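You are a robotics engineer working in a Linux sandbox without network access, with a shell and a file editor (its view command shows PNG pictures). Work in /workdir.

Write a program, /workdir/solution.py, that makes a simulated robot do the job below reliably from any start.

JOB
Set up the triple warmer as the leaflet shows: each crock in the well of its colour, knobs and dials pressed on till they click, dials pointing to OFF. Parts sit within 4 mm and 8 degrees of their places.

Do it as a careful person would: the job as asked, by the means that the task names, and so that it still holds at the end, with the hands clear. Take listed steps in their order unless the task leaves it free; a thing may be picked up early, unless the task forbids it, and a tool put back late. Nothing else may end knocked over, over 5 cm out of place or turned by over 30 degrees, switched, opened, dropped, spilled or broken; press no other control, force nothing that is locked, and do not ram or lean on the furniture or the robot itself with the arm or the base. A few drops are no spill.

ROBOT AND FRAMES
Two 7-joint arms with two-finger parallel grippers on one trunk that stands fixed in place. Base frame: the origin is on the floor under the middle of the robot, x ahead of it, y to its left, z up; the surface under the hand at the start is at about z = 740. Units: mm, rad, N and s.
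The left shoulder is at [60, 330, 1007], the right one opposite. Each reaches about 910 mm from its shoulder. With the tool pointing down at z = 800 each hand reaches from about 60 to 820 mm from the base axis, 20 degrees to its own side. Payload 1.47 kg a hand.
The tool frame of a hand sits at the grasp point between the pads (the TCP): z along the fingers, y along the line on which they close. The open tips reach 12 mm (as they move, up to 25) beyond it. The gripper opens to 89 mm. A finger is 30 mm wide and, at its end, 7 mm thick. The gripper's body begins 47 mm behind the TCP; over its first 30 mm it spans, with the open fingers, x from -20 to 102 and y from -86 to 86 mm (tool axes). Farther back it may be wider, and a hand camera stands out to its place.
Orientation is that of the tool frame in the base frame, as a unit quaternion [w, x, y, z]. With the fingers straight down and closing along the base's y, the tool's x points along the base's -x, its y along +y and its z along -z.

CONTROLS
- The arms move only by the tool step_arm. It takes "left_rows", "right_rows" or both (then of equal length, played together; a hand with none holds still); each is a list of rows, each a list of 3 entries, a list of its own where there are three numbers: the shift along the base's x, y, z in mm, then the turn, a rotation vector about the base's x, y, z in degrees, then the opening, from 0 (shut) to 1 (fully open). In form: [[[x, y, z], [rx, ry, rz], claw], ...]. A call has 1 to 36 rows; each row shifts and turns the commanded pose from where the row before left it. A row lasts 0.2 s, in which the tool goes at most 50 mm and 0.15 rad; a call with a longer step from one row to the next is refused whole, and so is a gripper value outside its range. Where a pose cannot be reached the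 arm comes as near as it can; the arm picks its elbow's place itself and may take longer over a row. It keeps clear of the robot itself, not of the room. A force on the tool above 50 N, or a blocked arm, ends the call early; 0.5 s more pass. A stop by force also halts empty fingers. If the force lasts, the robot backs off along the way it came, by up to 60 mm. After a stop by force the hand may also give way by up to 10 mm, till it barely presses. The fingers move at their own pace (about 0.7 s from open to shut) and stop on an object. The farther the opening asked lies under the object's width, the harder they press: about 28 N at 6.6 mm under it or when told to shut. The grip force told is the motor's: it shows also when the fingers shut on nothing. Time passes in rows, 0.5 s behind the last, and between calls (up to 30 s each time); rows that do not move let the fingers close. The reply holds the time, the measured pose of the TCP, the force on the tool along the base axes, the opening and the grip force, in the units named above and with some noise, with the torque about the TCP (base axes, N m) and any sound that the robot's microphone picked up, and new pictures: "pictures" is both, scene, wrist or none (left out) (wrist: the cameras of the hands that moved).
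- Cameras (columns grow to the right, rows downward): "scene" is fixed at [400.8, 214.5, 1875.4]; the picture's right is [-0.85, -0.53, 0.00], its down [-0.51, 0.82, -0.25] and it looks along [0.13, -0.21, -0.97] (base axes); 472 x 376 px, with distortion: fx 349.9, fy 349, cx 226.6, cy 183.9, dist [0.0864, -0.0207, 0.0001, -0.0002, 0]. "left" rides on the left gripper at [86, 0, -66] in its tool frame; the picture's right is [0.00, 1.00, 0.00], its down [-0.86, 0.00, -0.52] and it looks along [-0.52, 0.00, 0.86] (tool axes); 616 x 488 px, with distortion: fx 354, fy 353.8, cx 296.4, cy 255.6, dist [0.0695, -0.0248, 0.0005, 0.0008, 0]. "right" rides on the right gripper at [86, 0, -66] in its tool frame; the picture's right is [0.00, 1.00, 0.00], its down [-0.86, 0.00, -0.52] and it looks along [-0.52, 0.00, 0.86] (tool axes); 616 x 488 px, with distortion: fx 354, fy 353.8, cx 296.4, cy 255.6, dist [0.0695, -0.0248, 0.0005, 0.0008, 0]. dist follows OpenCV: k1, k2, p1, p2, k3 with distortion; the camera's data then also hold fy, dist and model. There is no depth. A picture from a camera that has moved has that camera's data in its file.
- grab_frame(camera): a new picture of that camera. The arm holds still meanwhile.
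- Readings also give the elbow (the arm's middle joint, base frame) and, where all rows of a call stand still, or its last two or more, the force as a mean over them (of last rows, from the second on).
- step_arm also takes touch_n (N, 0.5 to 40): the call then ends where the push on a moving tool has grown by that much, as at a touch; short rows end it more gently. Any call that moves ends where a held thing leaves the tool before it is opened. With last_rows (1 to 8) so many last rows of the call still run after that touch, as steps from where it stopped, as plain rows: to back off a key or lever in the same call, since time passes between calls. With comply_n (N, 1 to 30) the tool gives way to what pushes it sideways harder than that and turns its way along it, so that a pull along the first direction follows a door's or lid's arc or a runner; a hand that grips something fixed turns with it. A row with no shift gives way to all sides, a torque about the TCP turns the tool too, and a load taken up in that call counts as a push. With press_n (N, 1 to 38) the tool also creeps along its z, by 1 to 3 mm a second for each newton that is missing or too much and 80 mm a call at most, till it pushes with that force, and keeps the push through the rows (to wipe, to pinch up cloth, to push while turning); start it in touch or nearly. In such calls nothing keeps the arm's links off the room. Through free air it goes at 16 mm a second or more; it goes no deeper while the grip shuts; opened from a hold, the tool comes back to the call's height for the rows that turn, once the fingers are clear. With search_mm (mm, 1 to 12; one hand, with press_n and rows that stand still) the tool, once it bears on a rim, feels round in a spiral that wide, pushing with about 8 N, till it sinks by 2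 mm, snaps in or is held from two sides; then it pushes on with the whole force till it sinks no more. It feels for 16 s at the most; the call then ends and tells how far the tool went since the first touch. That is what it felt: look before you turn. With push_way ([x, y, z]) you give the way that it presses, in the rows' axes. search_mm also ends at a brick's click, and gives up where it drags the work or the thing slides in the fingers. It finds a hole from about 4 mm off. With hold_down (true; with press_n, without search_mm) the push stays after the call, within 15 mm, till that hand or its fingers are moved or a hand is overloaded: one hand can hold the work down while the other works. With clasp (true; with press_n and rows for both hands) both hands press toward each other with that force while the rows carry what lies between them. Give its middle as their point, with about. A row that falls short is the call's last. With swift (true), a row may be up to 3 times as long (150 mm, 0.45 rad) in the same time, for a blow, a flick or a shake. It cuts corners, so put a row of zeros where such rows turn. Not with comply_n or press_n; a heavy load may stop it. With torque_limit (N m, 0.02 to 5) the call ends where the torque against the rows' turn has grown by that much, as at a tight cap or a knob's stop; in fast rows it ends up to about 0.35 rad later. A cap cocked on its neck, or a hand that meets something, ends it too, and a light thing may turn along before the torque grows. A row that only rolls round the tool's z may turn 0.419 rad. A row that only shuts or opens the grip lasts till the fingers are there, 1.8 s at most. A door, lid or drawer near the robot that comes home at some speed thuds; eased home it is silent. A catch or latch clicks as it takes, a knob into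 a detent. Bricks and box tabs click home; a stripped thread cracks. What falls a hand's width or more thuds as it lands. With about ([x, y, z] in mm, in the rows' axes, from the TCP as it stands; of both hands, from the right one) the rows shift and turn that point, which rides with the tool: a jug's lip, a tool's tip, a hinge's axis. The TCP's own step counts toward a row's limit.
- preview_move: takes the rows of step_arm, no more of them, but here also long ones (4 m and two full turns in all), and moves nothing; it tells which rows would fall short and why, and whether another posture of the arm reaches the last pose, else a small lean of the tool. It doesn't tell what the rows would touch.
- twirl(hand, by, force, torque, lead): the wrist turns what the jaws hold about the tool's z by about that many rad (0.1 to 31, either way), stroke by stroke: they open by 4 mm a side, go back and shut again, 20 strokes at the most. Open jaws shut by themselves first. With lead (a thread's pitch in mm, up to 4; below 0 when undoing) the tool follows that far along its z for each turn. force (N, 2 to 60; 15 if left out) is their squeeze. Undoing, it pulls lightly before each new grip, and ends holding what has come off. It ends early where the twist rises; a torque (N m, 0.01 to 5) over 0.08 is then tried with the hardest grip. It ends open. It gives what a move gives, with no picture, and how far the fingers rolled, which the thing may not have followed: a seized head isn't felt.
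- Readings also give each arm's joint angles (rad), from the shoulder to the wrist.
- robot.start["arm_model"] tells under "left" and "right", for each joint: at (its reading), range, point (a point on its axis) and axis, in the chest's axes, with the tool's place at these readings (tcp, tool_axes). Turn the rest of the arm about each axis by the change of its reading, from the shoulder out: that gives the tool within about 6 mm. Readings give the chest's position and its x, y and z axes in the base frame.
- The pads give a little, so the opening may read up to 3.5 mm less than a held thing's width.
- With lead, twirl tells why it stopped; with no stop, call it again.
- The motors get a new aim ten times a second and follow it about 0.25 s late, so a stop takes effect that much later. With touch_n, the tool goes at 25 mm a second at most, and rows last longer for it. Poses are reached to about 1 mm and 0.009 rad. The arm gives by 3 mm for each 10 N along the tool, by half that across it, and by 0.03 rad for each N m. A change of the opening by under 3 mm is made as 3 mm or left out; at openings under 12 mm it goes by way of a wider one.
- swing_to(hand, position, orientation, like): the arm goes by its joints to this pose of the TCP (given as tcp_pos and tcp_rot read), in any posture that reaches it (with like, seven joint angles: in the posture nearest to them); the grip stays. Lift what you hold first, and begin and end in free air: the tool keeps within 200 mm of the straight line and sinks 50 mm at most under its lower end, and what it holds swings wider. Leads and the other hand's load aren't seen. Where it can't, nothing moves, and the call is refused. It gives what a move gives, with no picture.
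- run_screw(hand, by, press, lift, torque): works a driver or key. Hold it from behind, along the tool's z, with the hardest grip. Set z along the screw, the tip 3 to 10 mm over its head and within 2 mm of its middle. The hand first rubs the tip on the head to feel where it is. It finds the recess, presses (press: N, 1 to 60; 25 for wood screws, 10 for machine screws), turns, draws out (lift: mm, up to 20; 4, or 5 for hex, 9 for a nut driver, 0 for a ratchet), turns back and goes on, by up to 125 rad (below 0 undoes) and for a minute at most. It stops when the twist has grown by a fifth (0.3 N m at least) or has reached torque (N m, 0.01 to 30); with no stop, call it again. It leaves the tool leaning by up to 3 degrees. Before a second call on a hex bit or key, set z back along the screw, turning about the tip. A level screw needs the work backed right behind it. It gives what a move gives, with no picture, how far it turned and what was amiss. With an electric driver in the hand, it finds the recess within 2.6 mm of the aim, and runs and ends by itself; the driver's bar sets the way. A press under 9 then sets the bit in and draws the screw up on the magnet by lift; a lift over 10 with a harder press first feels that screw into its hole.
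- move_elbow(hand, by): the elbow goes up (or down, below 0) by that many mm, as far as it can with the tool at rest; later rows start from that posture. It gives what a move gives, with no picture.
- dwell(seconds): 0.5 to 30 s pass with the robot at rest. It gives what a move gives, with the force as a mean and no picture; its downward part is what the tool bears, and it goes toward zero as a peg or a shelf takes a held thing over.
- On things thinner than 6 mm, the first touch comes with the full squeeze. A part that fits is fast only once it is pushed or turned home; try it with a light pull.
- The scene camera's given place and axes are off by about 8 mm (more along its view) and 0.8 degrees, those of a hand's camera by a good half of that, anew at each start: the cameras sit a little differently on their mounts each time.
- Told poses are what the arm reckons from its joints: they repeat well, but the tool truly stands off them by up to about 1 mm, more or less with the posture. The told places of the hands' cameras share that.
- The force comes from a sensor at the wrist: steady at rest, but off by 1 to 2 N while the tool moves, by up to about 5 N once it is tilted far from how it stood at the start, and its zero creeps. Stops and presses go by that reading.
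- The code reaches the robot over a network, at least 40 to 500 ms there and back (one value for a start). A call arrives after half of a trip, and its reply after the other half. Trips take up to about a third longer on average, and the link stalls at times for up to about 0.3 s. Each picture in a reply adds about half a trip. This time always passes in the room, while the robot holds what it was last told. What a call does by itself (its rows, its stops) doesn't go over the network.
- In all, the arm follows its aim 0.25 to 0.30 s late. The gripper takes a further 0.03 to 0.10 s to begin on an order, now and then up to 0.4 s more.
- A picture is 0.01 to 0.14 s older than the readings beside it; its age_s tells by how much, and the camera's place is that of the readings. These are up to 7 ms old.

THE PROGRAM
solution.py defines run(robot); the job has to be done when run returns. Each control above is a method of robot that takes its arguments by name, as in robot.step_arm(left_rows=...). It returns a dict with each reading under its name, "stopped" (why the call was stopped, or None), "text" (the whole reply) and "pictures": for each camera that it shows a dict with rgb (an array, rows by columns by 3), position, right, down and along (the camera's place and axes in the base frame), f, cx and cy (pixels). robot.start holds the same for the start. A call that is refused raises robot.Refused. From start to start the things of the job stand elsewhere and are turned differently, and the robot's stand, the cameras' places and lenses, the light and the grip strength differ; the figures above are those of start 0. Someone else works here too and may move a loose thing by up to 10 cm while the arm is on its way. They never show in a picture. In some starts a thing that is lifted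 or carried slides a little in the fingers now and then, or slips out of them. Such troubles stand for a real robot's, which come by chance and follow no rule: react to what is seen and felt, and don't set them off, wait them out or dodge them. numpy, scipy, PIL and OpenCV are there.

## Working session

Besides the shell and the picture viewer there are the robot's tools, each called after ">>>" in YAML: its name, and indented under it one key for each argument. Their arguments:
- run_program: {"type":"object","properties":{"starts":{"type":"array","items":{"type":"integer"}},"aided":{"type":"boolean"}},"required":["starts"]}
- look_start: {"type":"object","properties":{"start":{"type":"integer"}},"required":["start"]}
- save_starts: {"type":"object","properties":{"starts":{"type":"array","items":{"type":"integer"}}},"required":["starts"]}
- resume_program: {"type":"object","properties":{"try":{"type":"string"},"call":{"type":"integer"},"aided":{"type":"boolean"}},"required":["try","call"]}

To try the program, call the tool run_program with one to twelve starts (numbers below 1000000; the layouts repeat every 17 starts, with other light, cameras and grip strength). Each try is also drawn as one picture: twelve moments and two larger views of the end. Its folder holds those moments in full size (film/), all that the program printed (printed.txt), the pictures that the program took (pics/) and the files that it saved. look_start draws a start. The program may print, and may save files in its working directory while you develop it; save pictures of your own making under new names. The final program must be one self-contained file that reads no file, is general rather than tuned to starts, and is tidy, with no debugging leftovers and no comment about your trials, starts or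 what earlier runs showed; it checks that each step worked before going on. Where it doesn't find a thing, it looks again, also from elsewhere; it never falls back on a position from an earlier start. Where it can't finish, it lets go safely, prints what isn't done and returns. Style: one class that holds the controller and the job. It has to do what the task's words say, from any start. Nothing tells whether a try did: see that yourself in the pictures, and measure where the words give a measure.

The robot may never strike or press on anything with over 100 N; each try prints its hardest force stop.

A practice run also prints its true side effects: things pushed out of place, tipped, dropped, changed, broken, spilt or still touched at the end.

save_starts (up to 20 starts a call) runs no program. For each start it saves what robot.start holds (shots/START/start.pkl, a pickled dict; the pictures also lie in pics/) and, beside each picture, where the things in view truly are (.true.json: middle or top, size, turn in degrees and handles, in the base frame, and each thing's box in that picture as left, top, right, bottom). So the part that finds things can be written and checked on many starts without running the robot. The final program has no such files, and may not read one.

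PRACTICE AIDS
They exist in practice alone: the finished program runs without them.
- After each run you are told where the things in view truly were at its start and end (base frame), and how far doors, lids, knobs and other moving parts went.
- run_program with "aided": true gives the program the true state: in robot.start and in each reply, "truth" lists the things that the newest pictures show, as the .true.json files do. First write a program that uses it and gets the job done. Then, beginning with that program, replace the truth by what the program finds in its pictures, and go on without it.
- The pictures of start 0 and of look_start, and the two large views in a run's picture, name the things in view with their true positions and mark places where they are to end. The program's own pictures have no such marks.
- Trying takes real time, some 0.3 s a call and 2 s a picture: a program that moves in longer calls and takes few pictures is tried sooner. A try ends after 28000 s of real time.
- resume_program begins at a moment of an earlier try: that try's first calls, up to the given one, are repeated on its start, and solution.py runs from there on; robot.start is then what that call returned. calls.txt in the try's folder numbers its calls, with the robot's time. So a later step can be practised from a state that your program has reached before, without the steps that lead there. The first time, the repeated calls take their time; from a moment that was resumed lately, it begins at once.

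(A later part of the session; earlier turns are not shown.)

```bash
cd /workdir; cat src/e_scene.py src/f_plan.py
```

```text
# ---------------------------------------------------------------------------------------------
# What else is on the table
# ---------------------------------------------------------------------------------------------

MAT, BOARD, BOARD_HEIGHT = (165, 115), (45, 170), 10.0
HOLDERS = (127.5, 42.5, -42.5, -127.5)
LEAFLET_HALF_WIDTH, LEAFLET_LEAN = 210, 23
FAR = 3000
TABLE = (shift(z=TABLE_Z), box((-FAR, FAR), (-FAR, FAR), (-FAR, 0)))
MAT_SOLID = box((-MAT[0], MAT[0]), (-MAT[1], MAT[1]), (-BOARD_HEIGHT, 0))
BOARD_SOLID = box((-BOARD[0], BOARD[0]), (-BOARD[1], BOARD[1]), (-BOARD_HEIGHT, 0))
HOLDER_SOLID = box((-9, 9), (-21, 21), (0, 13))
LEAFLET_SOLID = box((0, 200), (-LEAFLET_HALF_WIDTH - 8, LEAFLET_HALF_WIDTH + 8), (0, 300))
WALL_SOLID = box((-FAR, FAR), (0, FAR), (0, FAR))
SILL_SOLID = box((-FAR, FAR), (-50, 0), (990, 1035))
PEDESTAL_SOLID = box((-70, 70), (-70, 70), (-FAR, 70))


def plan_of(views, deck, z, cell=2.0):
    """Mean edge map and colours of the views on a level over the table, where the warmer doesn't hide it."""
    grid = plan_grid((deck[0, 3] + 20, deck[1, 3], z), (370, 700), cell)
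    plan = Record(grid=grid, cell=cell, edges=0, rgb=0, covered=0)
    for view in views:
        edges, covered = plan_edges(view, grid)
        for share in (0, 0.5, 1) if z < deck[2, 3] else ():
            rise = share * (deck[2, 3] - z) / (view.eye[2, 3] - z)
            local = carry(inverse(deck), grid + rise * (spot(view.eye) - grid))
            covered = covered * ((np.abs(local[..., 0]) > 97) | (np.abs(local[..., 1]) > 187))
        plan.edges += edges * covered[..., None]
        plan.rgb += sample(view.rgb, project(view, grid)) * covered[..., None]
        plan.covered += covered
    count = np.maximum(plan.covered, 0.01)[..., None]
    plan.edges, plan.rgb, plan.covered = plan.edges / count, plan.rgb / count, np.minimum(plan.covered, 1)
    return plan


def peaks(scores, apart, least):
    """Indices of a map's local maxima, the best first."""
    found = np.argwhere((scores == maximum_filter(scores, apart)) & (scores > least))
    return sorted(map(tuple, found), key=lambda index: -scores[index])


def match_flat(plan, curve, yaws, allowed=True):
    """Places where a level curve matches the plan's edges, as (support, pose), the best first."""
    edges = cv2.GaussianBlur(plan.edges, (0, 0), 0.8)
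    maps = np.array([plan_support(edges, plan.covered, placed(turn("z", yaw), curve), plan.cell)[0] for yaw in yaws])
    scores = maps.max(0) * allowed
    return [(scores[index], shift(*plan.grid[index]) @ turn("z", yaws[maps[(slice(None), *index)].argmax()]))
            for index in peaks(scores, int(24 / plan.cell), 0.15)]


def rectangle(half_x, half_y, corner=12):
    x, y = half_x - corner, half_y - corner
    return joined([line((-x, side * half_y, 0), (x, side * half_y, 0), 5) for side in (1, -1)]
                  + [line((side * half_x, -y, 0), (side * half_x, y, 0), 5) for side in (1, -1)])


def locate_flat(plan, views, half, allowed):
    """Pose of the top face of a flat rectangle, or None."""
    curve = rectangle(*half)
    found = match_flat(plan, curve, np.arange(-15, 15.1, 1.5), allowed)
    if found:
        return fit(lambda eye: curve, found[0][1], views, (4, 4, 0.01, 0.01, 0.01, 2), rounds=((4, 3, 2),))
    return None


def locate_leaflet(plan, allowed):
    """Pose of the middle of the leaflet's foot, or None."""
    foot = line((0, -LEAFLET_HALF_WIDTH, 0), (0, LEAFLET_HALF_WIDTH, 0))
    found = match_flat(plan, foot, np.arange(-24, 24.1, 1), allowed)
    return found[0][1] if found else None


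def locate_side(plan, deck, side):
    """Base y of the table's left (1) or right (-1) edge."""
    out = side * (plan.grid[0, :, 1] - deck[1, 3])
    rows = np.abs(plan.grid[:, 0, 0] - deck[0, 3]) < 220
    scores = -plan.edges[rows, :, 0].mean(0) * (out > 520) - 0.001 * np.abs(out - 600)
    return plan.grid[0, scores.argmax(), 1]


RING_CUES = {"crock": ((815, 825), (51, 39.9)), "lid": ((745, 755), (44.5, 39.7)),
             "small": ((757, 767, 777, 803, 812), (15.5,))}


def likely_places(cue, views, deck):
    """Places where rings of a part's size show, or for small parts also a patch of other colour; the best first."""
    levels, radii = RING_CUES[cue]
    plans = [plan_of(views, deck, z) for z in levels]
    curve = joined([circle(radius) for radius in radii])
    scores = np.max([plan_support(cv2.GaussianBlur(plan.edges, (0, 0), 0.6), plan.covered, curve, plan.cell)[0]
                     for plan in plans], 0)
    if cue == "small":
        rgb, covered = plans[1].rgb, plans[1].covered
        around = cv2.medianBlur(np.uint8(np.clip(rgb, 0, 255)), 41)
        contrast = np.log(cv2.GaussianBlur(rgb, (0, 0), 3) + 20) - np.log(around + 20.0)
        contrast = np.linalg.norm(3 * contrast - 2 * contrast.mean(2, keepdims=True), axis=2)
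        scores += 0.25 * np.minimum(contrast, 1) * cv2.erode(covered, np.ones((11, 11), np.uint8))
    return [plans[0].grid[index] for index in peaks(scores, 17, 0.2)]


def shade(kind, pose, views):
    """A part's colour relative to the brightness of its pictures."""
    shape = SHAPES[kind]
    inner = carry(pose, 0.6 * shape.hull + [0, 0, 0.2 * shape.height])
    colours = [(colour_at([view], inner), np.median(view.rgb[::8, ::8])) for view in views]
    colours = [colour / level for colour, level in colours if colour is not None]
    return np.median(colours, 0) if colours else np.ones(3)


def colour_suits(kind, colour):
    neutral = abs(np.log(colour[0] / colour[2])) < 0.7
    if kind in ("knob", "rest"):
        return neutral and colour.mean() < 0.85
    return neutral and colour.mean() > 0.75 if kind == "dial" else kind != "cup" or colour.mean() > 0.5


# ---------------------------------------------------------------------------------------------
# Grips and seats
# ---------------------------------------------------------------------------------------------

# Where a part can be gripped: distance from its axis, height, and its width there.
GRIP_SITES = {"rest": [(0, 72, 54)], "dial": [(0, 11, 31), (0, 7, 31)], "crock": [(43.5, 64, 16), (-43.5, 64, 16)],
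              "lid": [(0, 23.5, 12.8)], "knob": [(0, 22.5, 30), (0, 5.5, 20.8)], "cup": [(0, 48, 34), (0, 31, 34)]}
SPINS = turn("z", np.arange(0, 360, 15.0))
NUDGES = shift(*np.vstack([[0, 0, 0], spot(SPINS[::4], 2.5)]).T)
STEEPEST_TOOL = 62

# Per kind, in the leaflet's order: what carries it, its foot's x and z there, and how far it slides in.
SEATING = {"rest": ("deck", SLOT_X, -20, 22), "dial": ("deck", SHAFT_X, 0, 12), "crock": ("deck", WELL_X, -46, 46),
           "lid": ("crock", 0, 68, 7), "knob": ("lid", 0, 14, 14), "cup": ("deck", POCKET[0], -25, 25)}
PRESSED_ON = ("dial", "knob")
LEVEL = {"rest": 1.5, "dial": 6, "crock": 2, "lid": 2, "knob": 7, "cup": 4}
RELAY_TILTS = {"rest": [(90, -90)], "crock": [(0,)], "lid": [(0,)], "dial": [(0, 12, -12), (90, -90)],
               "knob": [(0, 12, -12), (85, -85, 112, -112)], "cup": [(0, 8, -8), (90, -90)]}


def list_seats():
    """All seats in the order of work; in each step the one farthest from its parts comes first."""
    seats = []
    for kind, (base, x, z, entry) in SEATING.items():
        colours = [None] if kind == "cup" else list(STATIONS)[::1 if base != "deck" else -1]
        for colour in colours:
            carrier = next((seat for seat in seats if (seat.kind, seat.colour) == (base, colour)), None)
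            y = 0 if carrier else STATIONS.get(colour, POCKET[1])
            seats.append(Record(kind=kind, colour=colour, name=" ".join(filter(None, (colour, kind))), carrier=carrier,
                                offset=shift(x, y, z) @ turn("z", 90 * (kind == "dial")), entry=entry,
                                part=None, hand=None, clicked=False, presses=0, done=False))
    return seats


@functools.cache
def grips_of(kind):
    """Families of grips: tool poses in the part's frame that share a site and a lean about the closing axis."""
    families = []
    nips = [(1.3, 0), (1.2, 13.8), (1.2, -13.8), (3, 12), (3, -12)] * (kind == "rest")
    depth, aside = np.array(list(itertools.product((4, 6, 8.5, 13), (-7, 0, 7))) + nips).T
    costs = (np.maximum(12 - np.minimum(depth, 15 - np.abs(aside)), 0) / 8) ** 2 + 0.01 * np.abs(aside)
    for (rank, (offset, height, width)), lean in itertools.product(enumerate(GRIP_SITES[kind]), range(-180, 180, 10)):
        site = shift(0, offset, height)
        tools = site @ turn("y", -lean) @ POINT_DOWN @ shift(aside, 0, depth - tip_reach(width))
        balls = gripper_balls(width + 4)
        free = clearance(carry(tools, balls[:, :3]), balls[:, 3], [(np.eye(4), SHAPES[kind].solid)]) > 1.2
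        if free.any():
            families.append(Record(site=site, width=width, lean=lean, tools=tools[free],
                                   costs=costs[free] + ((lean / 16) ** 2 if offset else 0.5 * rank)))
    return families


def way_out(tools):
    """The direction nearest to up in which the fingers slide off what they hold."""
    closing = tools[..., :3, 1]
    return unit(UP - closing[..., 2:] * closing)


def lifted(tools, height):
    return shift(*np.moveaxis(height * way_out(tools), -1, 0)) @ tools


def padded_gripper(*openings):
    return np.vstack([finger_balls(opening) for opening in openings] + [GRIPPER_BODY + [0, 0, 0, 5]])


def efforts(hand, tools, lift, balls, floors, obstacles, bound=np.inf):
    """Cost of going down to each tool pose from a height; infinite where the arm can't, or it exceeds the bound."""
    tilt = angle_between(tools[..., :3, 2], -UP)
    costs = np.where((tilt < STEEPEST_TOOL) & (np.abs(tools[..., 2, 1]) < 0.3), 0.5 * (tilt / 35) ** 2, np.inf)
    joints = np.zeros((2,) + costs.shape + (7,))
    for level, height in enumerate((0, lift)):
        live = costs < bound
        joints[level][live], strain = posture(hand, lifted(tools[live], height))
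        costs[live] += 0.5 * strain
    costs[np.ptp(joints, axis=0).max(-1) > 0.9] = np.inf
    for solids, heights, wanted in ((floors, [0], 4.5), (obstacles, [0, 0.25 * lift, 0.6 * lift], 9.0)):
        live = costs < bound
        gaps = np.min([clearance(carry(lifted(tools[live], height), balls[:, :3]), balls[:, 3], solids, wanted)
                       for height in heights], 0)
        costs[live] += np.where(gaps > 1, 1.5 * (1 - gaps / wanted) ** 2, np.inf)
    live = costs < bound
    gaps = clearance(*arm_balls(hand, joints[0][live]), obstacles)
    costs[live] += np.where(gaps > 8, (1 - gaps / 30) ** 2, np.inf)
    return np.where(costs < bound, costs, np.inf)


def viewpoints(targets, distance, yaws, tilts, aims):
    """Tool poses from which the camera sees the targets, at an angle aim off the tool's axis."""
    yaw, tilt, aim = np.array(list(itertools.product(yaws, tilts, aims))).T
    back = shift(distance * np.sin(np.radians(aim)), 0, -distance * np.cos(np.radians(aim))) @ shift(*-CAMERA_AT)
    tools = shift(*np.reshape(targets, (-1, 3)).T)[:, None] @ turn("z", yaw) @ turn("y", -tilt) @ POINT_DOWN @ back
    return tools.reshape(-1, 4, 4)


def nearest_hand(place):
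    return min(HANDS, key=lambda hand: np.linalg.norm(SHOULDER[hand] - place))


def parked(hand):
    return shift(330, 330 * SIDE[hand], 1090) @ turn("y", -10) @ POINT_DOWN


def raised(hand, joints):
    """Postures well above this one: with the tool drawn straight up, if that can be, and with the shoulder raised."""
    tool = arm_frames(hand, joints)[2]
    inward = unit((SHOULDER[hand] - spot(tool)) * [1, 1, 0])
    options = shift(*(np.array([0, 30, 60, 100, 150, -40, -80])[:, None] * inward).T) @ tool
    options[:, 2, 3] = max(tool[2, 3] + 40, 1010)
    drawn_up, strain = posture(hand, options)
    return [*drawn_up[np.isfinite(strain)][:1], joints - [0, 0.4, 0, 0, 0, 0, 0]]


def swing_stops(hand, start, end):
    """Cuts a swing into pieces that stay near their straight lines; gives the joint angles at their ends."""
    places = spot(arm_frames(hand, np.linspace(start, end, 15))[2])
    stray = np.linalg.norm(places[:, None] - np.linspace(places[0], places[-1], 40), axis=2).min(1).max()
    if stray < 160 and places[:, 2].min() > places[[0, -1], 2].min() - 35:
        return [end]
    middle = (start + end) / 2
    return swing_stops(hand, start, middle) + swing_stops(hand, middle, end)
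```

```bash
cd /workdir; sed -n 1,420p src/g_job.py
```

```text
# ---------------------------------------------------------------------------------------------
# The controller and the job
# ---------------------------------------------------------------------------------------------

class Setback(Exception):
    """A step went wrong; it may work when tried again after a new look."""


class WarmerSetup:
    def __init__(self, robot):
        self.robot = robot
        self.readings = dict(robot.start)
        self.claw = dict.fromkeys(HANDS, 1.0)
        self.mount = dict.fromkeys(HANDS)
        self.lens = {}
        self.away = set(HANDS)
        self.load = None
        self.deck, self.deck_lost = None, False
        self.parts, self.seats = [], list_seats()
        self.board, self.holders, self.reserved, self.ghosts = None, [], [], []
        self.snapped = False
        self.floors = [(shift(z=140) @ TABLE[0], TABLE[1])]
        self.fixtures = [(shift(y=490), WALL_SOLID)]

    # ----- The robot -------------------------------------------------------------------------

    def command(self, control, **arguments):
        reply = getattr(self.robot, control)(**arguments)
        self.readings.update(reply)
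        self.snapped |= "heard: snap" in reply["text"]
        return reply

    def tool(self, hand):
        pose = shift(*self.readings[hand + "_tcp_pos"])
        pose[:3, :3] = Rotation.from_quat(np.roll(self.readings[hand + "_tcp_rot"], -1)).as_matrix()
        return pose

    def joints(self, hand):
        return np.array(self.readings[hand + "_joint angles"])

    def opening(self, hand):
        return self.readings[hand + "_opening"]

    def force(self, hand):
        return np.array(self.readings[hand + "_contact_force"])

    def step(self, hand, offset=(0, 0, 0), rotation=(0, 0, 0), rows=1, **options):
        row = [(np.array(offset) / rows).tolist(), (np.array(rotation) / rows).tolist(), self.claw[hand]]
        reply = self.command("step_arm", **{hand + "_rows": [row] * rows}, **options)
        self.check_load(hand)
        return reply

    def glide(self, hand, goal, speed=100.0, **options):
        """Moves in a straight line; tells whether something stopped the move."""
        here = self.tool(hand)
        offset, rotation = spot(goal) - spot(here), untwist(goal @ inverse(here))[3:]
        rows = np.ceil(max(np.linalg.norm(offset) / (0.2 * speed), np.linalg.norm(rotation) / 4))
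        return bool(self.step(hand, offset, rotation, int(np.clip(rows, 1, 36)), **options)["stopped"])

    def set_opening(self, hand, opening):
        claw = float(np.clip(opening / FULL_OPENING, 0, 1))
        if claw != self.claw[hand]:
            self.claw[hand] = claw
            self.step(hand)

    def check_load(self, hand):
        if self.load and self.opening(hand) < self.load.width - 6:
            part, self.load = self.load.part, None
            part.lost_at = spot(self.tool(hand))
            raise Setback(f"the {part.kind} slipped out of the fingers")

    def swing(self, hand, goal, joints):
        reply = self.command("swing_to", hand=hand, position=spot(goal).tolist(), like=joints.tolist(),
                             orientation=np.roll(Rotation.from_matrix(goal[:3, :3]).as_quat(), 1).tolist())
        self.check_load(hand)
        if reply["stopped"]:
            raise Setback(f"the {hand} arm was stopped on its way: {reply['stopped']}")

    def travel(self, hand, goal):
        """Swings through free air, by way of higher poses where the direct way isn't clear."""
        for other in self.away - {hand}:
            self.park(other)
        self.away.add(hand)
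        self.route(hand, goal)

    def park(self, hand):
        self.route(hand, parked(hand))
        self.away.discard(hand)

    def route(self, hand, goal):
        refused = []
        while len(refused) < 4:
            way = next((way for way in self.ways(hand, goal) if not any(np.allclose(way[0], stop) for stop in refused)), None)
            if way is None:
                break
            try:
                for stop in way:
                    for joints in swing_stops(hand, self.joints(hand), stop):
                        self.swing(hand, goal if joints is way[-1] else arm_frames(hand, joints)[2], joints)
                return
            except self.robot.Refused:
                refused.append(stop)
        raise Setback(f"the {hand} arm found no way")

    def ways(self, hand, goal):
        """Clear ways to a pose, the best first; a way is a list of joint angles."""
        start, end = self.joints(hand), posture(hand, goal)[0]
        if self.room(hand, np.linspace(start, end, 30)).min() > 25:
            yield [end]
        least = min(3, *self.room(hand, np.array([start, end]))) - 1
        firsts, lasts = ([[]] + [[stop] for stop in raised(hand, joints)] for joints in (start, end))
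        ranked = []
        for first, middle, last in itertools.product(firsts, ([], [posture(hand, parked(hand))[0]]), lasts):
            way = first + middle + last + [end]
            gaps = self.room(hand, np.vstack([np.linspace(a, b, 25) for a, b in zip([start] + way, way)]))
            if gaps.min() > least:
                ranked.append((len(way) - min(gaps.min(), 25) / 3 - gaps.mean() / 5, len(ranked), way))
        yield from (way for _, _, way in sorted(ranked))

    def room(self, hand, joints):
        """How far the arm, its gripper and its load stay from everything, at each set of joint angles."""
        balls = padded_gripper(self.opening(hand))
        if self.load:
            hull = carry(self.load.pose, SHAPES[self.load.part.kind].hull)
            balls = np.vstack([balls, np.c_[hull, np.zeros(len(hull))]])
        solids = self.floors + self.obstacles(hand, self.load and self.load.part)
        return np.minimum(clearance(carry(arm_frames(hand, joints)[2], balls[:, :3]), balls[:, 3], solids, 40.0),
                          clearance(*arm_balls(hand, joints), solids, 40.0))

    def look(self, hand):
        picture = self.command("grab_frame", camera=hand)["pictures"][hand]
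        self.lens[hand] = make_view(picture, hand, self.tool(hand), self.opening(hand), self.mount[hand])
        return self.lens[hand]

    # ----- What is where ---------------------------------------------------------------------

    def screens(self, without=None):
        """The warmer and the parts as obstacles, each where it was last seen."""
        things = [(part.pose, SHAPES[part.kind].solid) for part in self.parts
                  if part is not without and part.lost_at is None]
        return things + ([] if self.deck is None else [(self.deck, warmer_solid)])

    def obstacles(self, hand, without=None):
        other = -SIDE[hand]
        idle_arm = (shift(y=330 * other), box((0, 440), (-70, 70), (1055, 1500)))
        pedestals = [(shift(*SHOULDER[side]), PEDESTAL_SOLID) for side in HANDS]
        return self.screens(without) + self.fixtures + self.holders + self.reserved + pedestals + [idle_arm]

    def floor_levels(self, place, radius):
        """Heights of the surfaces that lie within a radius of a place."""
        points = np.vstack([circle(radius)[0], circle(radius / 2)[0], [0, 0, 0]]) + [place[0], place[1], TABLE_Z + 5]
        heights = np.full(len(points), TABLE_Z)
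        for pose, solid in self.floors[1:] + [(self.deck, WARMER_BLOCK)]:
            heights[solid(carry(inverse(pose), points)) < 0] = pose[2, 3]
        hollow = warmer_solid(carry(inverse(self.deck), points + [0, 0, DECK_HEIGHT - WELL_DEPTH])) > 0
        heights[hollow & (heights == self.deck[2, 3])] -= WELL_DEPTH
        return np.unique(heights)

    def on_warmer(self, part):
        place = middle_of(part.kind, part.pose)
        return place[2] > TABLE_Z + 20 and WARMER_BLOCK(spot(inverse(self.deck), *place) * [1, 1, 0]) < 8

    def open_views(self, hand, tools):
        """Those tool poses that the arm can take with room to spare, and the strain of each."""
        joints, strain = posture(hand, tools)
        good = np.isfinite(strain) & (joints[:, 5] > 0)
        good[good] = self.room(hand, joints[good]) > 12
        return tools[good], strain[good] + 0.15 * np.abs(joints[good, 6])

    def eyes_at(self, hand, tools):
        return tools @ inverse(self.lens[hand].tool) @ self.lens[hand].eye

    def coverage(self, hand, eyes, points):
        """How well a camera at each of these poses would show each point, from 0 to 1."""
        view = Record(**{**vars(self.lens[hand]), "eye": np.eye(4)})
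        free = cv2.erode(view.free, np.ones((21, 21), np.uint8))
        return sample(free, project(view, carry(inverse(eyes), points)))

    def tour(self, hand, tools):
        """Takes a picture from each of these poses, always going on to the nearest."""
        tools, views = list(tools), []
        self.set_opening(hand, 0)
        while tools:
            distances = np.abs(posture(hand, np.array(tools))[0] - self.joints(hand)).max(1)
            self.travel(hand, tools.pop(distances.argmin()))
            views.append(self.look(hand))
        return views

    def find_warmer(self):
        for x, y in ((520, 120), (520, -120), (430, 0), (600, 0), (520, 280), (520, -280)):
            hand = "left" if y > 0 else "right"
            deck = locate_deck(*self.tour(hand, [shift(x, y, 1090) @ turn("y", -38) @ POINT_DOWN]))
            if deck is not None:
                return deck
        raise Setback("the warmer wasn't found")

    def move_deck(self, deck):
        for seat in self.seats:
            if seat.part:
                seat.part.pose = deck @ inverse(self.deck) @ seat.part.pose
        self.deck = deck

    def calibrate_camera(self, hand):
        """Finds the camera's error on its mount from views of the deck that differ as much as they can."""
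        target = spot(self.deck, y=60 * SIDE[hand])
        tools, costs = self.open_views(hand, viewpoints(target, 240, range(-165, 166, 15), range(-15, 61, 15), (31, 16)))
        costs = 0.4 * costs + np.maximum(angle_between(spot(tools, *CAMERA_AT) - target, UP) - 40, 0) / 20
        chosen = [costs.argmin()]
        while len(chosen) < 6:
            novelty = np.linalg.norm(tools[:, None, :3, :3] - tools[chosen, :3, :3], axis=(2, 3)).min(1)
            chosen.append(np.argmax(novelty - costs))
        views = self.tour(hand, tools[chosen])
        deck, mount = calibrate(self.deck, views)
        for view in views:
            mount_camera(view, mount)
        if support(deck_outline, deck, views) < 0.6:
            raise Setback(f"the {hand} camera's pictures don't match the warmer")
        self.deck, self.mount[hand] = deck, mount

    def scan(self, hand, middle, half, most):
        """Takes pictures from above until they cover a part of the table."""
        points = plan_grid((middle[0], middle[1], TABLE_Z + 35), half, 25).reshape(-1, 3)
        targets = plan_grid((middle[0], middle[1], TABLE_Z + 15), half, 70) + np.random.uniform(0, 50, 3) * [1, 1, 0]
        tools, costs = self.open_views(hand, viewpoints(targets, 380, range(-90, 91, 30), (20, 35, 50), (31,)))
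        if not len(tools):
            return []
        self.set_opening(hand, 0)
        eyes = self.eyes_at(hand, tools)
        steepness = np.clip((48 - angle_between(spot(eyes)[:, None] - points, UP)) / 20, 0, 1)
        quality, seen, chosen = self.coverage(hand, eyes, points) * steepness, np.zeros(len(points)), []
        while len(chosen) < most and (len(chosen) < 2 or np.mean(0.2 ** seen) > 0.05):
            chosen.append(np.argmax(quality @ 0.2 ** seen / (1 + 0.3 * costs)))
            seen += quality[chosen[-1]]
            costs[np.linalg.norm(spot(eyes) - spot(eyes[chosen[-1]]), axis=1) < 100] += 5
        return self.tour(hand, tools[chosen])

    def scan_side(self, hand):
        return self.scan(hand, spot(self.deck) + [-45, 285 * SIDE[hand], 0], (265, 290), 7)

    def survey(self):
        self.deck = self.find_warmer()
        self.fixtures = [(shift(y=self.deck[1, 3] + 570), WALL_SOLID),
                         (self.deck @ shift(160, 0, -DECK_HEIGHT), box((0, 300), (-300, 300), (0, 300)))]
        views = []
        for hand in sorted(HANDS, key=lambda hand: hand not in self.away):
            self.calibrate_camera(hand)
            views += self.scan_side(hand)
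        self.map_table(views)
        self.parts = []
        for attempt in range(3):
            self.find_parts(views)
            if not self.missing():
                return
            views = [view for hand in HANDS for view in self.scan_side(hand)]
        raise Setback("not found: " + ", ".join(self.missing()))

    def map_table(self, views):
        """Places the mats, the slotted board, the leaflet and the wall."""
        top, low = (plan_of(views, self.deck, TABLE_Z + height) for height in (BOARD_HEIGHT, 0))
        x, y, _ = np.moveaxis(carry(inverse(self.deck), top.grid), -1, 0)
        mats = [locate_flat(top, views, MAT, (side * y > 280) & (np.abs(x) < 200)) for side in (1, -1)]
        self.board = locate_flat(top, views, BOARD, (x < -130) & (x > -280) & (np.abs(y) < 150))
        flats = [(pose, MAT_SOLID) for pose in mats] + [(self.board, BOARD_SOLID)]
        self.floors = [TABLE] + [flat for flat in flats if flat[0] is not None]
        leaflet = locate_leaflet(low, (x > 130) & (np.abs(y) < 150))
        leaflet = self.fixtures[-1] if leaflet is None else (leaflet @ turn("y", LEAFLET_LEAN), LEAFLET_SOLID)
        wall = shift(y=locate_side(low, self.deck, 1))
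        self.fixtures = [(wall, WALL_SOLID), (wall, SILL_SOLID), leaflet]

    def missing(self):
        found = [part.kind for part in self.parts if part.lost_at is None]
        return [kind for kind in SEATING if found.count(kind) < sum(seat.kind == kind for seat in self.seats)]

    def find_parts(self, views):
        """Looks in these pictures for the parts that are missing, the large ones first."""
        for cue, kinds in (("crock", ["crock"]), ("lid", ["lid"]), ("holder", ["rest"]),
                           ("small", ["dial", "knob", "cup", "rest"])):
            if not set(kinds) & set(self.missing()):
                continue
            if cue == "holder":
                places = [] if self.board is None else [spot(self.board, y=offset) for offset in HOLDERS]
            else:
                places = likely_places(cue, views, self.deck)
            for place in itertools.islice(filter(self.is_open, places), 30):
                matches = [self.match(kind, views, place) for kind in kinds if kind in self.missing()]
                match = max(filter(None, matches), key=lambda match: match.support, default=None)
                if match:
                    self.register(match)
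        crocks = [part for part in self.parts if part.kind == "crock"]
        if len(crocks) == len(STATIONS):
            for crock, colour in zip(sorted(crocks, key=lambda crock: -redness(crock.shade)), STATIONS):
                crock.colour = colour

    def is_open(self, place):
        """Whether a place lies on the table, off the leaflet and off the parts that are known."""
        x, y, _ = spot(inverse(self.deck), *place)
        point = np.array([[place[0], place[1], TABLE_Z + 15]])
        others = [part for part in self.parts if part.lost_at is None]
        return (-310 < x < 300 and abs(y) < 600 and clearance(point, np.zeros(1), self.fixtures) > 0 and all(
            np.linalg.norm((middle_of(part.kind, part.pose) - place)[:2]) > SHAPES[part.kind].radius for part in others))

    def match(self, kind, views, place, known=None, thorough=False):
        """The best match of a kind of part near a place, if it is convincing.

        known is a part thought to be there.  A thorough search also allows for a part that leans
        or lies in or on another one.
        """
        views = [view for view in views if sample(view.free, project(view, place[None]))[0] > 0.5]
        views = sorted(views, key=lambda view: np.linalg.norm(spot(view.eye) - place))[:4]
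        if not views:
            return None
        screens = self.screens(known)
        reach = 27 if kind == "cup" or thorough else 12
        levels = list(self.floor_levels(place, reach + SHAPES[kind].radius))
        for part in self.parts if thorough else ():
            if part is not known and part.lost_at is None and np.linalg.norm((spot(part.pose) - place)[:2]) < 60:
                levels += [part.pose[2, 3] + ledge for ledge in LEDGES.get(part.kind, ())]
        match = hunt(kind, views, place, reach, levels, screens, ANY_TILT if thorough else RESTING_TILTS[kind])
        match.shade = shade(kind, match.pose, views)
        hull = carry(match.pose, SHAPES[kind].hull)
        apart = clearance(hull, np.zeros(len(hull)), screens + self.floors) > -6
        doubted = any(np.linalg.norm(middle_of(kind, match.pose) - ghost) < 8 for ghost in self.ghosts)
        matches = [match] if apart and (known or colour_suits(kind, match.shade) and not doubted) else []
        if known:
            matches.append(refined(kind, known.pose, views, screens))
        return max((match for match in matches if match.support > 0.36), key=lambda match: match.evidence, default=None)

    def register(self, match):
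        part = next((part for part in self.parts if part.kind == match.kind and part.lost_at is not None), None)
        if part is None:
            part = Record(kind=match.kind, colour=None, shade=match.shade, places=[], setbacks=0)
            self.parts.append(part)
            if match.kind == "rest" and tilt_of(match.pose) < 20:
                self.holders.append((levelled("rest", match.pose), HOLDER_SOLID))
        part.pose, part.lost_at = match.pose, None

    def comb(self, part, views, middle, half):
        """Searches an area patch by patch for a lost part, passing over the edges of what is known."""
        known = [(self.deck, deck_outline)] + [(other.pose, SHAPES[other.kind].outline) for other in self.parts
                                               if other.lost_at is None]
        views = [without_outlines(view, known, self.screens()) for view in views]
        places = plan_grid((middle[0], middle[1], TABLE_Z + 45), half, 50).reshape(-1, 3)
        matches = []
        for place in sorted(places, key=lambda place: np.linalg.norm(place - part.lost_at)):
            matches += filter(None, [self.match(part.kind, views, place, thorough=True)])
            if matches and matches[-1].support > 0.55:
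                break
        if matches:
            self.register(max(matches, key=lambda match: match.support))

    def find_again(self, part):
        """Looks for a part around where it was lost, then on the whole table and on the warmer."""
        place, deck = part.lost_at, spot(self.deck)
        views = self.scan(nearest_hand(place), place, (130, 130), 4)
        self.find_parts(views)
        if part.lost_at is not None:
            self.comb(part, views, place, (101, 101))
        for _ in range(2):
            if part.lost_at is not None:
                self.find_parts([view for hand in HANDS for view in self.scan_side(hand)])
            if part.lost_at is not None:
                self.comb(part, self.scan(nearest_hand(place), deck, (150, 240), 6), deck, (151, 226))
        if part.lost_at is not None:
            self.parts = [other for other in self.parts if other is not part]
            raise Setback(f"the {part.kind} wasn't found again")

    def close_views(self, part, count, hand=None):
        """Takes pictures of a part from near by, from directions that differ."""
        shape, target = SHAPES[part.kind], middle_of(part.kind, part.pose)
        hand = hand or nearest_hand(target)
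        self.set_opening(hand, 0)
        tools = np.vstack([viewpoints(target, distance + shape.radius, range(-165, 166, 15), range(-30, 61, 15), (25, 10))
                           for distance in (175, 240)])
        tools, costs = self.open_views(hand, tools)
        if not len(tools):
            raise Setback(f"the {part.kind} can't be seen from near by")
        eyes, hull = self.eyes_at(hand, tools), carry(part.pose, shape.hull[::1 + len(shape.hull) // 12])
        sights, screens = spot(eyes) - target, self.screens(part) + self.fixtures
        costs += 3 * (1 - self.coverage(hand, eyes, hull).mean(1)) + np.linalg.norm(sights, axis=1) / 100
        costs += np.maximum(np.abs(angle_between(sights, UP) - 36) - 6, 0) / 15
        near = np.argsort(costs)[:120]
        costs = costs[near] + [3 * (1 - in_sight(hull, spot(eye), screens).mean()) for eye in eyes[near]]
        chosen = [near[costs.argmin()]]
        while len(chosen) < count:
            apart = angle_between(sights[near, None], sights[chosen]).min(1)
            chosen.append(near[np.argmin(costs + np.maximum(65 - apart, 0) / 20)])
        return self.tour(hand, tools[chosen])

    def measure(self, part):
        """Brings a loose part's pose up to date from close views."""
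        views = self.close_views(part, 2 if tilt_of(part.pose) < 20 else 3)
        place, screens = middle_of(part.kind, part.pose), self.screens(part)
        match = self.match(part.kind, views, place, part, thorough=self.on_warmer(part))
        if not match:
            part.lost_at = place
            self.ghosts.append(place)
            raise Setback(f"the {part.kind} isn't where it was")
        part.pose = fit_part(part.kind, match.pose, views, screens, (3, 3, 3, 5, 5, 5), rounds=((3, 2, 2),))
        if tilt_of(part.pose) < LEVEL[part.kind]:
            part.pose = fit_part(part.kind, levelled(part.kind, part.pose), views, screens, (2, 2, 2, 0.01, 0.01, 2),
                                 rounds=((3, 2),))
        if part.kind == "dial" and tilt_of(part.pose) < 60:
            marked = with_pointer(part.pose, views, screens)
            part.pose = part.pose @ shift(z=SHAPES["dial"].height) @ turn("x", 180) if marked is None else marked

    def track_deck(self, view):
        """Brings the warmer's pose up to date from a picture that should show it."""
        screens = self.screens()[:-1]
        deck = fit(deck_outline, self.deck, [view], (4, 4, 1, 0.01, 0.01, 1), screens, ((12, 9, 6), (4, 3, 2, 2)))
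        self.deck_lost = support(deck_outline, deck, [view], screens) < 0.45
        if self.deck_lost:
            raise Setback("the warmer isn't where it was")
        self.move_deck(deck)

    def find_deck_again(self):
        views = self.scan(nearest_hand(spot(self.deck)), spot(self.deck), (150, 240), 4)
        yaws = heading(self.deck[:3, 0]) + np.arange(-40, 41, 1.5)
        for _, deck in match_flat(plan_of(views, self.deck, self.deck[2, 3]), DECK, yaws)[:3]:
            deck = fit(deck_outline, deck, views, (4, 4, 1, 0.01, 0.01, 1))
            if support(deck_outline, deck, views) > 0.35:
```

```bash
cd /workdir; sed -n 420,810p src/g_job.py
```

```text
            if support(deck_outline, deck, views) > 0.35:
                self.move_deck(deck)
                self.deck_lost = False
                return
        raise Setback("the warmer wasn't found again")

    # ----- Planning --------------------------------------------------------------------------

    def seat_pose(self, seat):
        return (seat.carrier.part.pose if seat.carrier else self.deck) @ seat.offset

    def plan_move(self, part, goals, goal_costs, entry=0, keep_spin=False):
        """The easiest way to take a part and bring it into one of the goal poses, or None.

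        The part's spin about its own axis is free, unless it has to be kept.
        """
        spins = SPINS[::12] if part.kind == "rest" else SPINS
        if tilt_of(part.pose) > 16 and tilt_of(part.pose) < 164 and part.kind != "rest":
            spins = turn("z", heading(part.pose[2, :3])) @ SPINS[::12]
        lift, best = 45 + max(entry, 15), Record(cost=12.0)
        for spare in (14, 6):
            for hand in sorted(HANDS, key=lambda hand: hand != nearest_hand(spot(part.pose))):
                obstacles = self.obstacles(hand, part)
                for grip in sorted(grips_of(part.kind), key=lambda grip: abs(grip.lean)):
                    balls = padded_gripper(grip.width, grip.width + spare)
                    picks = part.pose @ spins @ grip.tools[:, None]
                    taking = grip.costs[:, None] + efforts(hand, picks, lift, balls, self.floors, obstacles, best.cost)
                    rows = np.flatnonzero(taking.min(1) < best.cost)
                    if not len(rows):
                        continue
                    puts = (goals @ spins if keep_spin else goals) @ grip.tools[rows, None]
                    putting = goal_costs + efforts(hand, puts, lift, balls, self.floors, obstacles,
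                                                   best.cost - taking.min() - np.min(goal_costs))
                    for row, put, cost in zip(rows, puts, putting):
                        j = np.argmin(cost + taking[row] * keep_spin if keep_spin else cost)
                        i = j if keep_spin else taking[row].argmin()
                        if taking[row, i] + cost[j] < best.cost:
                            best = Record(cost=taking[row, i] + cost[j], hand=hand, grip=grip, spare=spare, lift=lift,
                                          pick=picks[row, i], put=put[j], spin=spins[i])
            if hasattr(best, "hand"):
                return best
        return None

    def plan_seating(self, part, seat):
        if tilt_of(part.pose) > (16 if part.kind in ("crock", "lid") else 6) and part.kind != "rest":
            return None
        spins = {"rest": SPINS[::12], "dial": SPINS[:1]}.get(part.kind, SPINS)
        return self.plan_move(part, self.seat_pose(seat) @ spins, 0, seat.entry, keep_spin=part.kind == "dial")

    def free_places(self, part):
        """Level places on the table with room around them, as poses, and their costs."""
        radius = SHAPES[part.kind].radius
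        points = plan_grid(spot(self.deck, -20), (175, 540), 20).reshape(-1, 3)
        column = points[:, None] * [1, 1, 0] + [(0, 0, TABLE_Z + z) for z in (14, 30, 60)]
        gaps = clearance(column, np.zeros(3), self.screens(part) + self.fixtures + self.holders, 110.0) - radius
        reach = np.min([np.linalg.norm((points - SHOULDER[hand])[:, :2], axis=1) for hand in HANDS], 0)
        costs = np.where(gaps > 15, (np.maximum(80 - gaps, 0) / 35) ** 2 + ((reach - 450) / 160) ** 2, np.inf)
        x, y, _ = carry(inverse(self.deck), points).T
        costs[(x > 70) & (np.abs(y) < 290)] = np.inf
        places, place_costs = list(part.places), []
        for index in np.argsort(costs):
            if len(place_costs) == 8 or costs[index] > 8:
                break
            if all(np.linalg.norm((points[index] - other)[:2]) > 55 for other in places):
                levels = self.floor_levels(points[index], radius + 18)
                if len(levels) == 1:
                    places.append(np.r_[points[index, :2], levels[0]])
                    place_costs.append(costs[index])
        return np.reshape(places[len(part.places):], (-1, 3)), np.array(place_costs)

    def plan_relay(self, part):
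        """A move that sets a part down at a better place: upright if it can be, else on its side."""
        places, costs = self.free_places(part)
        yaws = np.arange(0, 360, 30.0)
        for tilts in RELAY_TILTS[part.kind] if len(places) else ():
            tilt, yaw = np.array(list(itertools.product(tilts, yaws))).T
            goals = shift(*places.T)[:, None] @ shift(z=np.where(np.abs(tilt) > 45, 2, 0)) @ stance(part.kind, tilt, yaw)
            extra = np.abs(np.abs(tilt) - tilts[0]) / 15
            if tilts[0]:
                inward = unit([(SHOULDER[nearest_hand(place)] - place) * [1, 1, 0] for place in places])
                extra = extra + 0.7 * (1 - np.sum(goals[..., :3, 2] * inward[:, None], -1))
            move = self.plan_move(part, goals.reshape(-1, 4, 4), (costs[:, None] + extra).ravel())
            if move:
                return move
        return None

    # ----- Handling --------------------------------------------------------------------------

    def pick_up(self, part, move):
        hand, kind = move.hand, part.kind
        grasp = inverse(part.pose) @ move.pick
        self.travel(hand, lifted(move.pick, move.lift))
        self.set_opening(hand, move.grip.width + move.spare)
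        self.confirm(part, self.look(hand))
        self.glide(hand, lifted(part.pose @ grasp, move.lift - 10))
        self.glide(hand, part.pose @ grasp, 25, touch_n=5)
        if np.linalg.norm(spot(self.tool(hand)) - spot(part.pose @ grasp)) > 3:
            self.back_off(hand)
            raise Setback(f"the fingers met something on the way to the {kind}")
        self.set_opening(hand, 0)
        if abs(self.opening(hand) - move.grip.width + 1) > 4:
            self.set_opening(hand, move.grip.width + move.spare)
            self.back_off(hand)
            raise Setback(f"the fingers didn't close on the {kind} as they should")
        self.load = Record(part=part, move=move, width=self.opening(hand), site=move.spin @ move.grip.site,
                           pose=inverse(self.tool(hand)) @ part.pose, origin=part.pose)
        self.load.pose[1, 3] -= spot(self.load.pose @ self.load.site)[1]
        if self.glide(hand, shift(z=move.lift) @ self.tool(hand), 60):
            raise Setback(f"the {kind} didn't come free")

    def confirm(self, part, view):
        """Checks in a last picture that a part hasn't moved, and takes over its exact place."""
        screens = self.screens(part)
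        pose = fit_part(part.kind, part.pose, [view], screens, (3, 3, 0.3, 0.3, 0.3, 1.5), rounds=((8, 5, 3), (2, 2)))
        outline = SHAPES[part.kind].outline
        if len(seen_outline(outline, part.pose, view, screens)[0]) < 15:
            return
        if np.linalg.norm(spot(pose) - spot(part.pose)) > 4 or support(outline, pose, [view], screens) < 0.25:
            raise Setback(f"the {part.kind} has moved")
        part.pose = pose

    def back_off(self, hand, height=55):
        self.glide(hand, lifted(self.tool(hand), height), 60)

    def let_go(self, hand):
        load, self.load = self.load, None
        load.part.pose = self.tool(hand) @ load.pose
        self.set_opening(hand, load.width + load.move.spare)
        self.back_off(hand)

    def see_load(self, view):
        """Brings the held part's pose in the hand up to date; where it doesn't match, the part may have slid."""
        load, kind = self.load, self.load.part.kind
        screens, expected = self.screens(load.part), view.tool @ load.pose
        pivot = shift(*spot(expected @ load.site)) @ turn("z", heading(view.tool[:3, 1]) - 90)
        overhang = np.sign(spot(inverse(pivot) @ expected)[1]) * (kind == "crock")
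        slack = (2, 1, 2, 3, 4, 3) if overhang else (2, 0.4, 2, 0.6, 4, 0.6)

        def fitted(aside, drop, lean, sag):
            start = pivot @ twist((aside, 0, -drop, -sag * overhang, lean, 0)) @ inverse(pivot) @ expected
            pose = fit_part(kind, start, [view], screens, slack, pivot)
            return support(SHAPES[kind].outline, pose, [view], screens) - 0.04 * bool(aside or drop or lean), pose

        options = [fitted(0, 0, 0, 0)]
        if options[0][0] < (0.62 if overhang else 0.5):
            slides = itertools.product((0, 4, -4), (0, 4, 8), (0, 10, -10), (0, 4, 8) if overhang else (0,))
            options += [fitted(*slide) for slide in slides]
        score, pose = max(options, key=lambda option: option[0])
        if score > 0.25:
            marked = with_pointer(pose, [view], screens) if kind == "dial" else None
            load.pose = inverse(view.tool) @ (pose if marked is None else marked)
        load.part.pose = view.tool @ load.pose

    def see_seat(self, hand, seat):
        """Takes a picture and brings the load, the warmer and what carries the seat up to date."""
        view = self.look(hand)
        if self.load:
            self.see_load(view)
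        self.track_deck(view)
        self.see_carrier(seat, [view])
        return view

    def see_carrier(self, seat, views):
        """Follows the crock or lid that carries a seat; it has some play in its own seat."""
        if seat.carrier:
            base = seat.carrier.part
            starts = [base.pose, *(self.seat_pose(seat.carrier) @ NUDGES)][:8 if base.kind == "lid" else 1]
            base.pose = best_fit(base.kind, starts, views, self.screens(base), (2, 2, 0.5, 0.2, 0.2, 0.01))[0]

    def seated_tool(self, hand, seat):
        """The tool pose that puts the held part into its seat with the least turning."""
        pose = self.seat_pose(seat)
        spin = heading((inverse(pose) @ self.tool(hand) @ self.load.pose)[:3, 0])
        spin = {"dial": 0, "rest": 180 * round(spin / 180)}.get(seat.kind, spin)
        return pose @ turn("z", spin) @ inverse(self.load.pose)

    def lower(self, hand, goal, entry):
        """Lowers the held part until it touches; tells whether it got into its seat."""
        self.glide(hand, shift(z=-5) @ goal, 12, touch_n=4)
        return self.tool(hand)[2, 3] - goal[2, 3] < np.clip(0.4 * entry, 3.5, 8)

    def insert(self, hand, seat, move):
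        """Lowers the held part into its seat; where it lands on the rim, it is tried a little to each side."""
        self.travel(hand, shift(z=move.lift) @ move.put)
        for radius in (0, 1.2, 2.4):
            for height in (seat.entry + 9, seat.entry + 4):
                self.see_seat(hand, seat)
                self.glide(hand, shift(z=height) @ self.seated_tool(hand, seat), 25, touch_n=5)
            for aside in [np.eye(4)] + [shift(*spot(turn("z", a), radius)) for a in range(0, 360, 60) if radius]:
                goal = aside @ self.seated_tool(hand, seat)
                self.glide(hand, shift(z=seat.entry + 2) @ goal, 25, touch_n=5)
                if self.lower(hand, goal, seat.entry):
                    self.let_go(hand)
                    return
                self.glide(hand, shift(z=seat.entry + 4) @ goal, 60)
            self.glide(hand, shift(z=seat.entry + 25) @ goal, 60)
        raise Setback(f"the {seat.name} doesn't go in")

    def set_down(self, planned):
        """Sets the held part down where this tool pose was meant to bring it."""
        move, part = self.load.move, self.load.part
        hand, goal = move.hand, planned @ inverse(move.pick) @ self.load.origin
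        self.travel(hand, shift(z=move.lift) @ planned)
        self.see_load(self.look(hand))
        put = goal @ inverse(self.load.pose)
        part.places.append(spot(goal))
        if not self.glide(hand, shift(z=12) @ put, 25, touch_n=3):
            self.glide(hand, shift(z=-3 if tilt_of(goal) < 45 else 0) @ put, 10, touch_n=3)
        if self.tool(hand)[2, 3] - put[2, 3] > 6:
            self.glide(hand, shift(z=move.lift) @ put, 60)
            raise Setback(f"something lies where the {part.kind} was to go")
        self.let_go(hand)

    def put_back(self):
        """Frees the hand of its part: where the part came from, or else on whatever lies below."""
        hand = self.load.move.hand
        try:
            self.set_down(self.load.move.pick)
        except Setback as setback:
            print("While putting a part back:", setback)
            if self.load:
                self.glide(hand, shift(z=TABLE_Z - self.tool(hand)[2, 3]) @ self.tool(hand), 25, touch_n=3)
                self.let_go(hand)

    def sits_in(self, seat, views):
        """Fits a part's pose near its seat; tells whether it sits there, and a dial whether it points to OFF."""
        part, wanted = seat.part, self.seat_pose(seat)
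        screens = self.screens(part)
        spin = turn("z", heading((inverse(wanted) @ part.pose)[:3, 0]))
        plays = {"rest": turn("y", (0, 3, -3)), "lid": NUDGES}.get(part.kind, NUDGES[:1])
        pose, score = best_fit(part.kind, wanted @ plays @ spin, views, screens, (1, 1, 0.5, 0.7, 0.7, 0.5))
        miss = inverse(wanted) @ pose
        if score < 0.35 or np.linalg.norm(spot(miss)) > 3.8 or tilt_of(miss) > 6:
            return False
        if part.kind == "dial":
            pose = with_pointer(pose, views, screens)
            if pose is None or abs(heading((inverse(wanted) @ pose)[:3, 0])) > (7 if seat.clicked else 4):
                return False
        part.pose = pose if part.kind == "rest" else wanted @ shift(*spot(miss)[:2]) @ turn("z", heading(miss[:3, 0]))
        return True

    def check_seated(self, seat):
        hand = seat.hand
        if hand in self.away and self.sits_in(seat, [self.see_seat(hand, seat)]):
            return True
        views = self.close_views(seat.part, 3, hand)
        self.track_deck(views[-1])
        self.see_carrier(seat, views)
        return self.sits_in(seat, views)

    def press_home(self, seat):
        """Presses on a part's top with the edge of the closed fingertips until it snaps."""
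        part = seat.part
        leans = np.array([8, -8, 16, -16, 24, 32, 40])
        tips = shift(z=SHAPES[part.kind].height) @ turn("y", -leans) @ POINT_DOWN
        touches = (SPINS[:, None] @ tips @ shift(14 * np.sign(leans), 0, -tip_reach(0))).reshape(-1, 4, 4)
        costs = {side: efforts(side, part.pose @ touches, 50, padded_gripper(0), self.floors, self.obstacles(side, part))
                 + 0.3 * (side != seat.hand) for side in HANDS}
        hand = seat.hand = min(HANDS, key=lambda side: costs[side].min())
        touch = touches[costs[hand].argmin()]
        self.travel(hand, shift(z=50) @ part.pose @ touch)
        self.set_opening(hand, 0)
        self.see_seat(hand, seat)
        self.glide(hand, shift(z=8) @ part.pose @ touch, 25, touch_n=5)
        self.glide(hand, shift(z=-4) @ part.pose @ touch, 10, touch_n=3)
        for force in (12, 20, 28, 34, 38):
            if not self.snapped:
                self.step(hand, rows=5, press_n=force, push_way=[0, 0, -1], comply_n=2)
        for _ in range(3):
            if not self.snapped and self.force(hand)[2] < 43:
                self.step(hand, (0, 0, -1), rows=3)
        seat.clicked, seat.presses = self.snapped, seat.presses + 1
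        self.back_off(hand)

    # ----- The job ---------------------------------------------------------------------------

    def loose_parts(self):
        return [part for part in self.parts if not any(part is seat.part for seat in self.seats)]

    def relay(self, part):
        """Moves a part to a free place; tells whether there was a way."""
        move = self.plan_relay(part)
        if move:
            self.pick_up(part, move)
            self.set_down(move.put)
        return bool(move)

    def effort_to_take(self, part):
        move = self.plan_move(part, part.pose[None], 0, keep_spin=True)
        return move.cost if move else np.inf

    def gets_shut_in(self, part):
        """Whether the parts that are seated before this one will make it much harder to take."""
        earlier = itertools.takewhile(lambda seat: seat.kind != part.kind, self.seats)
        self.reserved = [(self.seat_pose(seat), SHAPES[seat.kind].solid) for seat in earlier if not seat.carrier]
        later, self.reserved = self.effort_to_take(part), []
        return later > 3 and later > self.effort_to_take(part) + 2

    def fetch_out(self, part):
        if part.lost_at is None and self.gets_shut_in(part):
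            self.measure(part)
            self.relay(part)
        return True

    def fetch(self, seat):
        """Puts a part into a seat, or else brings it or its neighbour to a better place."""
        choice = [part for part in self.loose_parts() if part.kind == seat.kind and part.colour in (None, seat.colour)]
        if not choice:
            raise Setback(f"there is no {seat.name}")
        part = min(choice, key=lambda part: (not self.on_warmer(part), part.setbacks,
                                             np.linalg.norm(spot(part.pose) - spot(self.seat_pose(seat)))))
        part.setbacks += 1
        self.measure(part)
        move = self.plan_seating(part, seat)
        if move:
            self.pick_up(part, move)
            self.snapped = False
            self.insert(move.hand, seat, move)
            seat.part, seat.hand, seat.clicked, seat.presses = part, move.hand, self.snapped, 0
        elif self.relay(part):
            part.setbacks -= 1
        else:
            others = [other for other in self.loose_parts() if other is not part]
            neighbour = min(others, key=lambda other: np.linalg.norm(spot(other.pose) - spot(part.pose)), default=None)
            if neighbour is None or np.linalg.norm(spot(neighbour.pose) - spot(part.pose)) > 130:
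                raise Setback(f"there is no way to take the {part.kind}")
            self.measure(neighbour)
            self.relay(neighbour)

    def advance(self, seat):
        """Takes one step toward filling a seat; returns True once it is filled and checked."""
        stray = next((part for part in self.loose_parts() if part.kind != seat.kind and self.on_warmer(part)), None)
        if stray:
            self.measure(stray)
            self.relay(stray)
        elif seat.part is None:
            self.fetch(seat)
        elif not self.check_seated(seat):
            if not seat.clicked:
                seat.part = None
            raise Setback(f"the {seat.name} doesn't sit right")
        elif seat.clicked or seat.kind not in PRESSED_ON:
            return True
        elif seat.presses < 3:
            self.press_home(seat)
        else:
            seat.part = None
            raise Setback(f"the {seat.name} doesn't click")
        return False

    def attempt(self, step, *arguments):
        """Runs a step, once all that was lost is found, and returns its result.

        After a setback it frees the hand and returns False.
        """
        try:
            if self.deck_lost:
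                self.find_deck_again()
            for part in self.parts:
                if part.lost_at is not None:
                    self.find_again(part)
            return step(*arguments)
        except Setback as setback:
            print("Setback:", setback)
            if self.load:
                self.put_back()
            return False

    def install(self, seat):
        if not seat.carrier or seat.carrier.done:
            seat.done = any(self.attempt(self.advance, seat) for _ in range(16))

    def run(self):
        try:
            self.survey()
            for part in self.parts:
                any(self.attempt(self.fetch_out, part) for _ in range(3))
            for seat in self.seats:
                self.install(seat)
        except Setback as setback:
            print("Stopped:", setback)
        for hand in list(self.away):
            self.attempt(self.park, hand)
        undone = [seat.name for seat in self.seats if not seat.done]
        print("Not done: " + ", ".join(undone) if undone else "The warmer is set up.")


def run(robot):
    WarmerSetup(robot).run()
```

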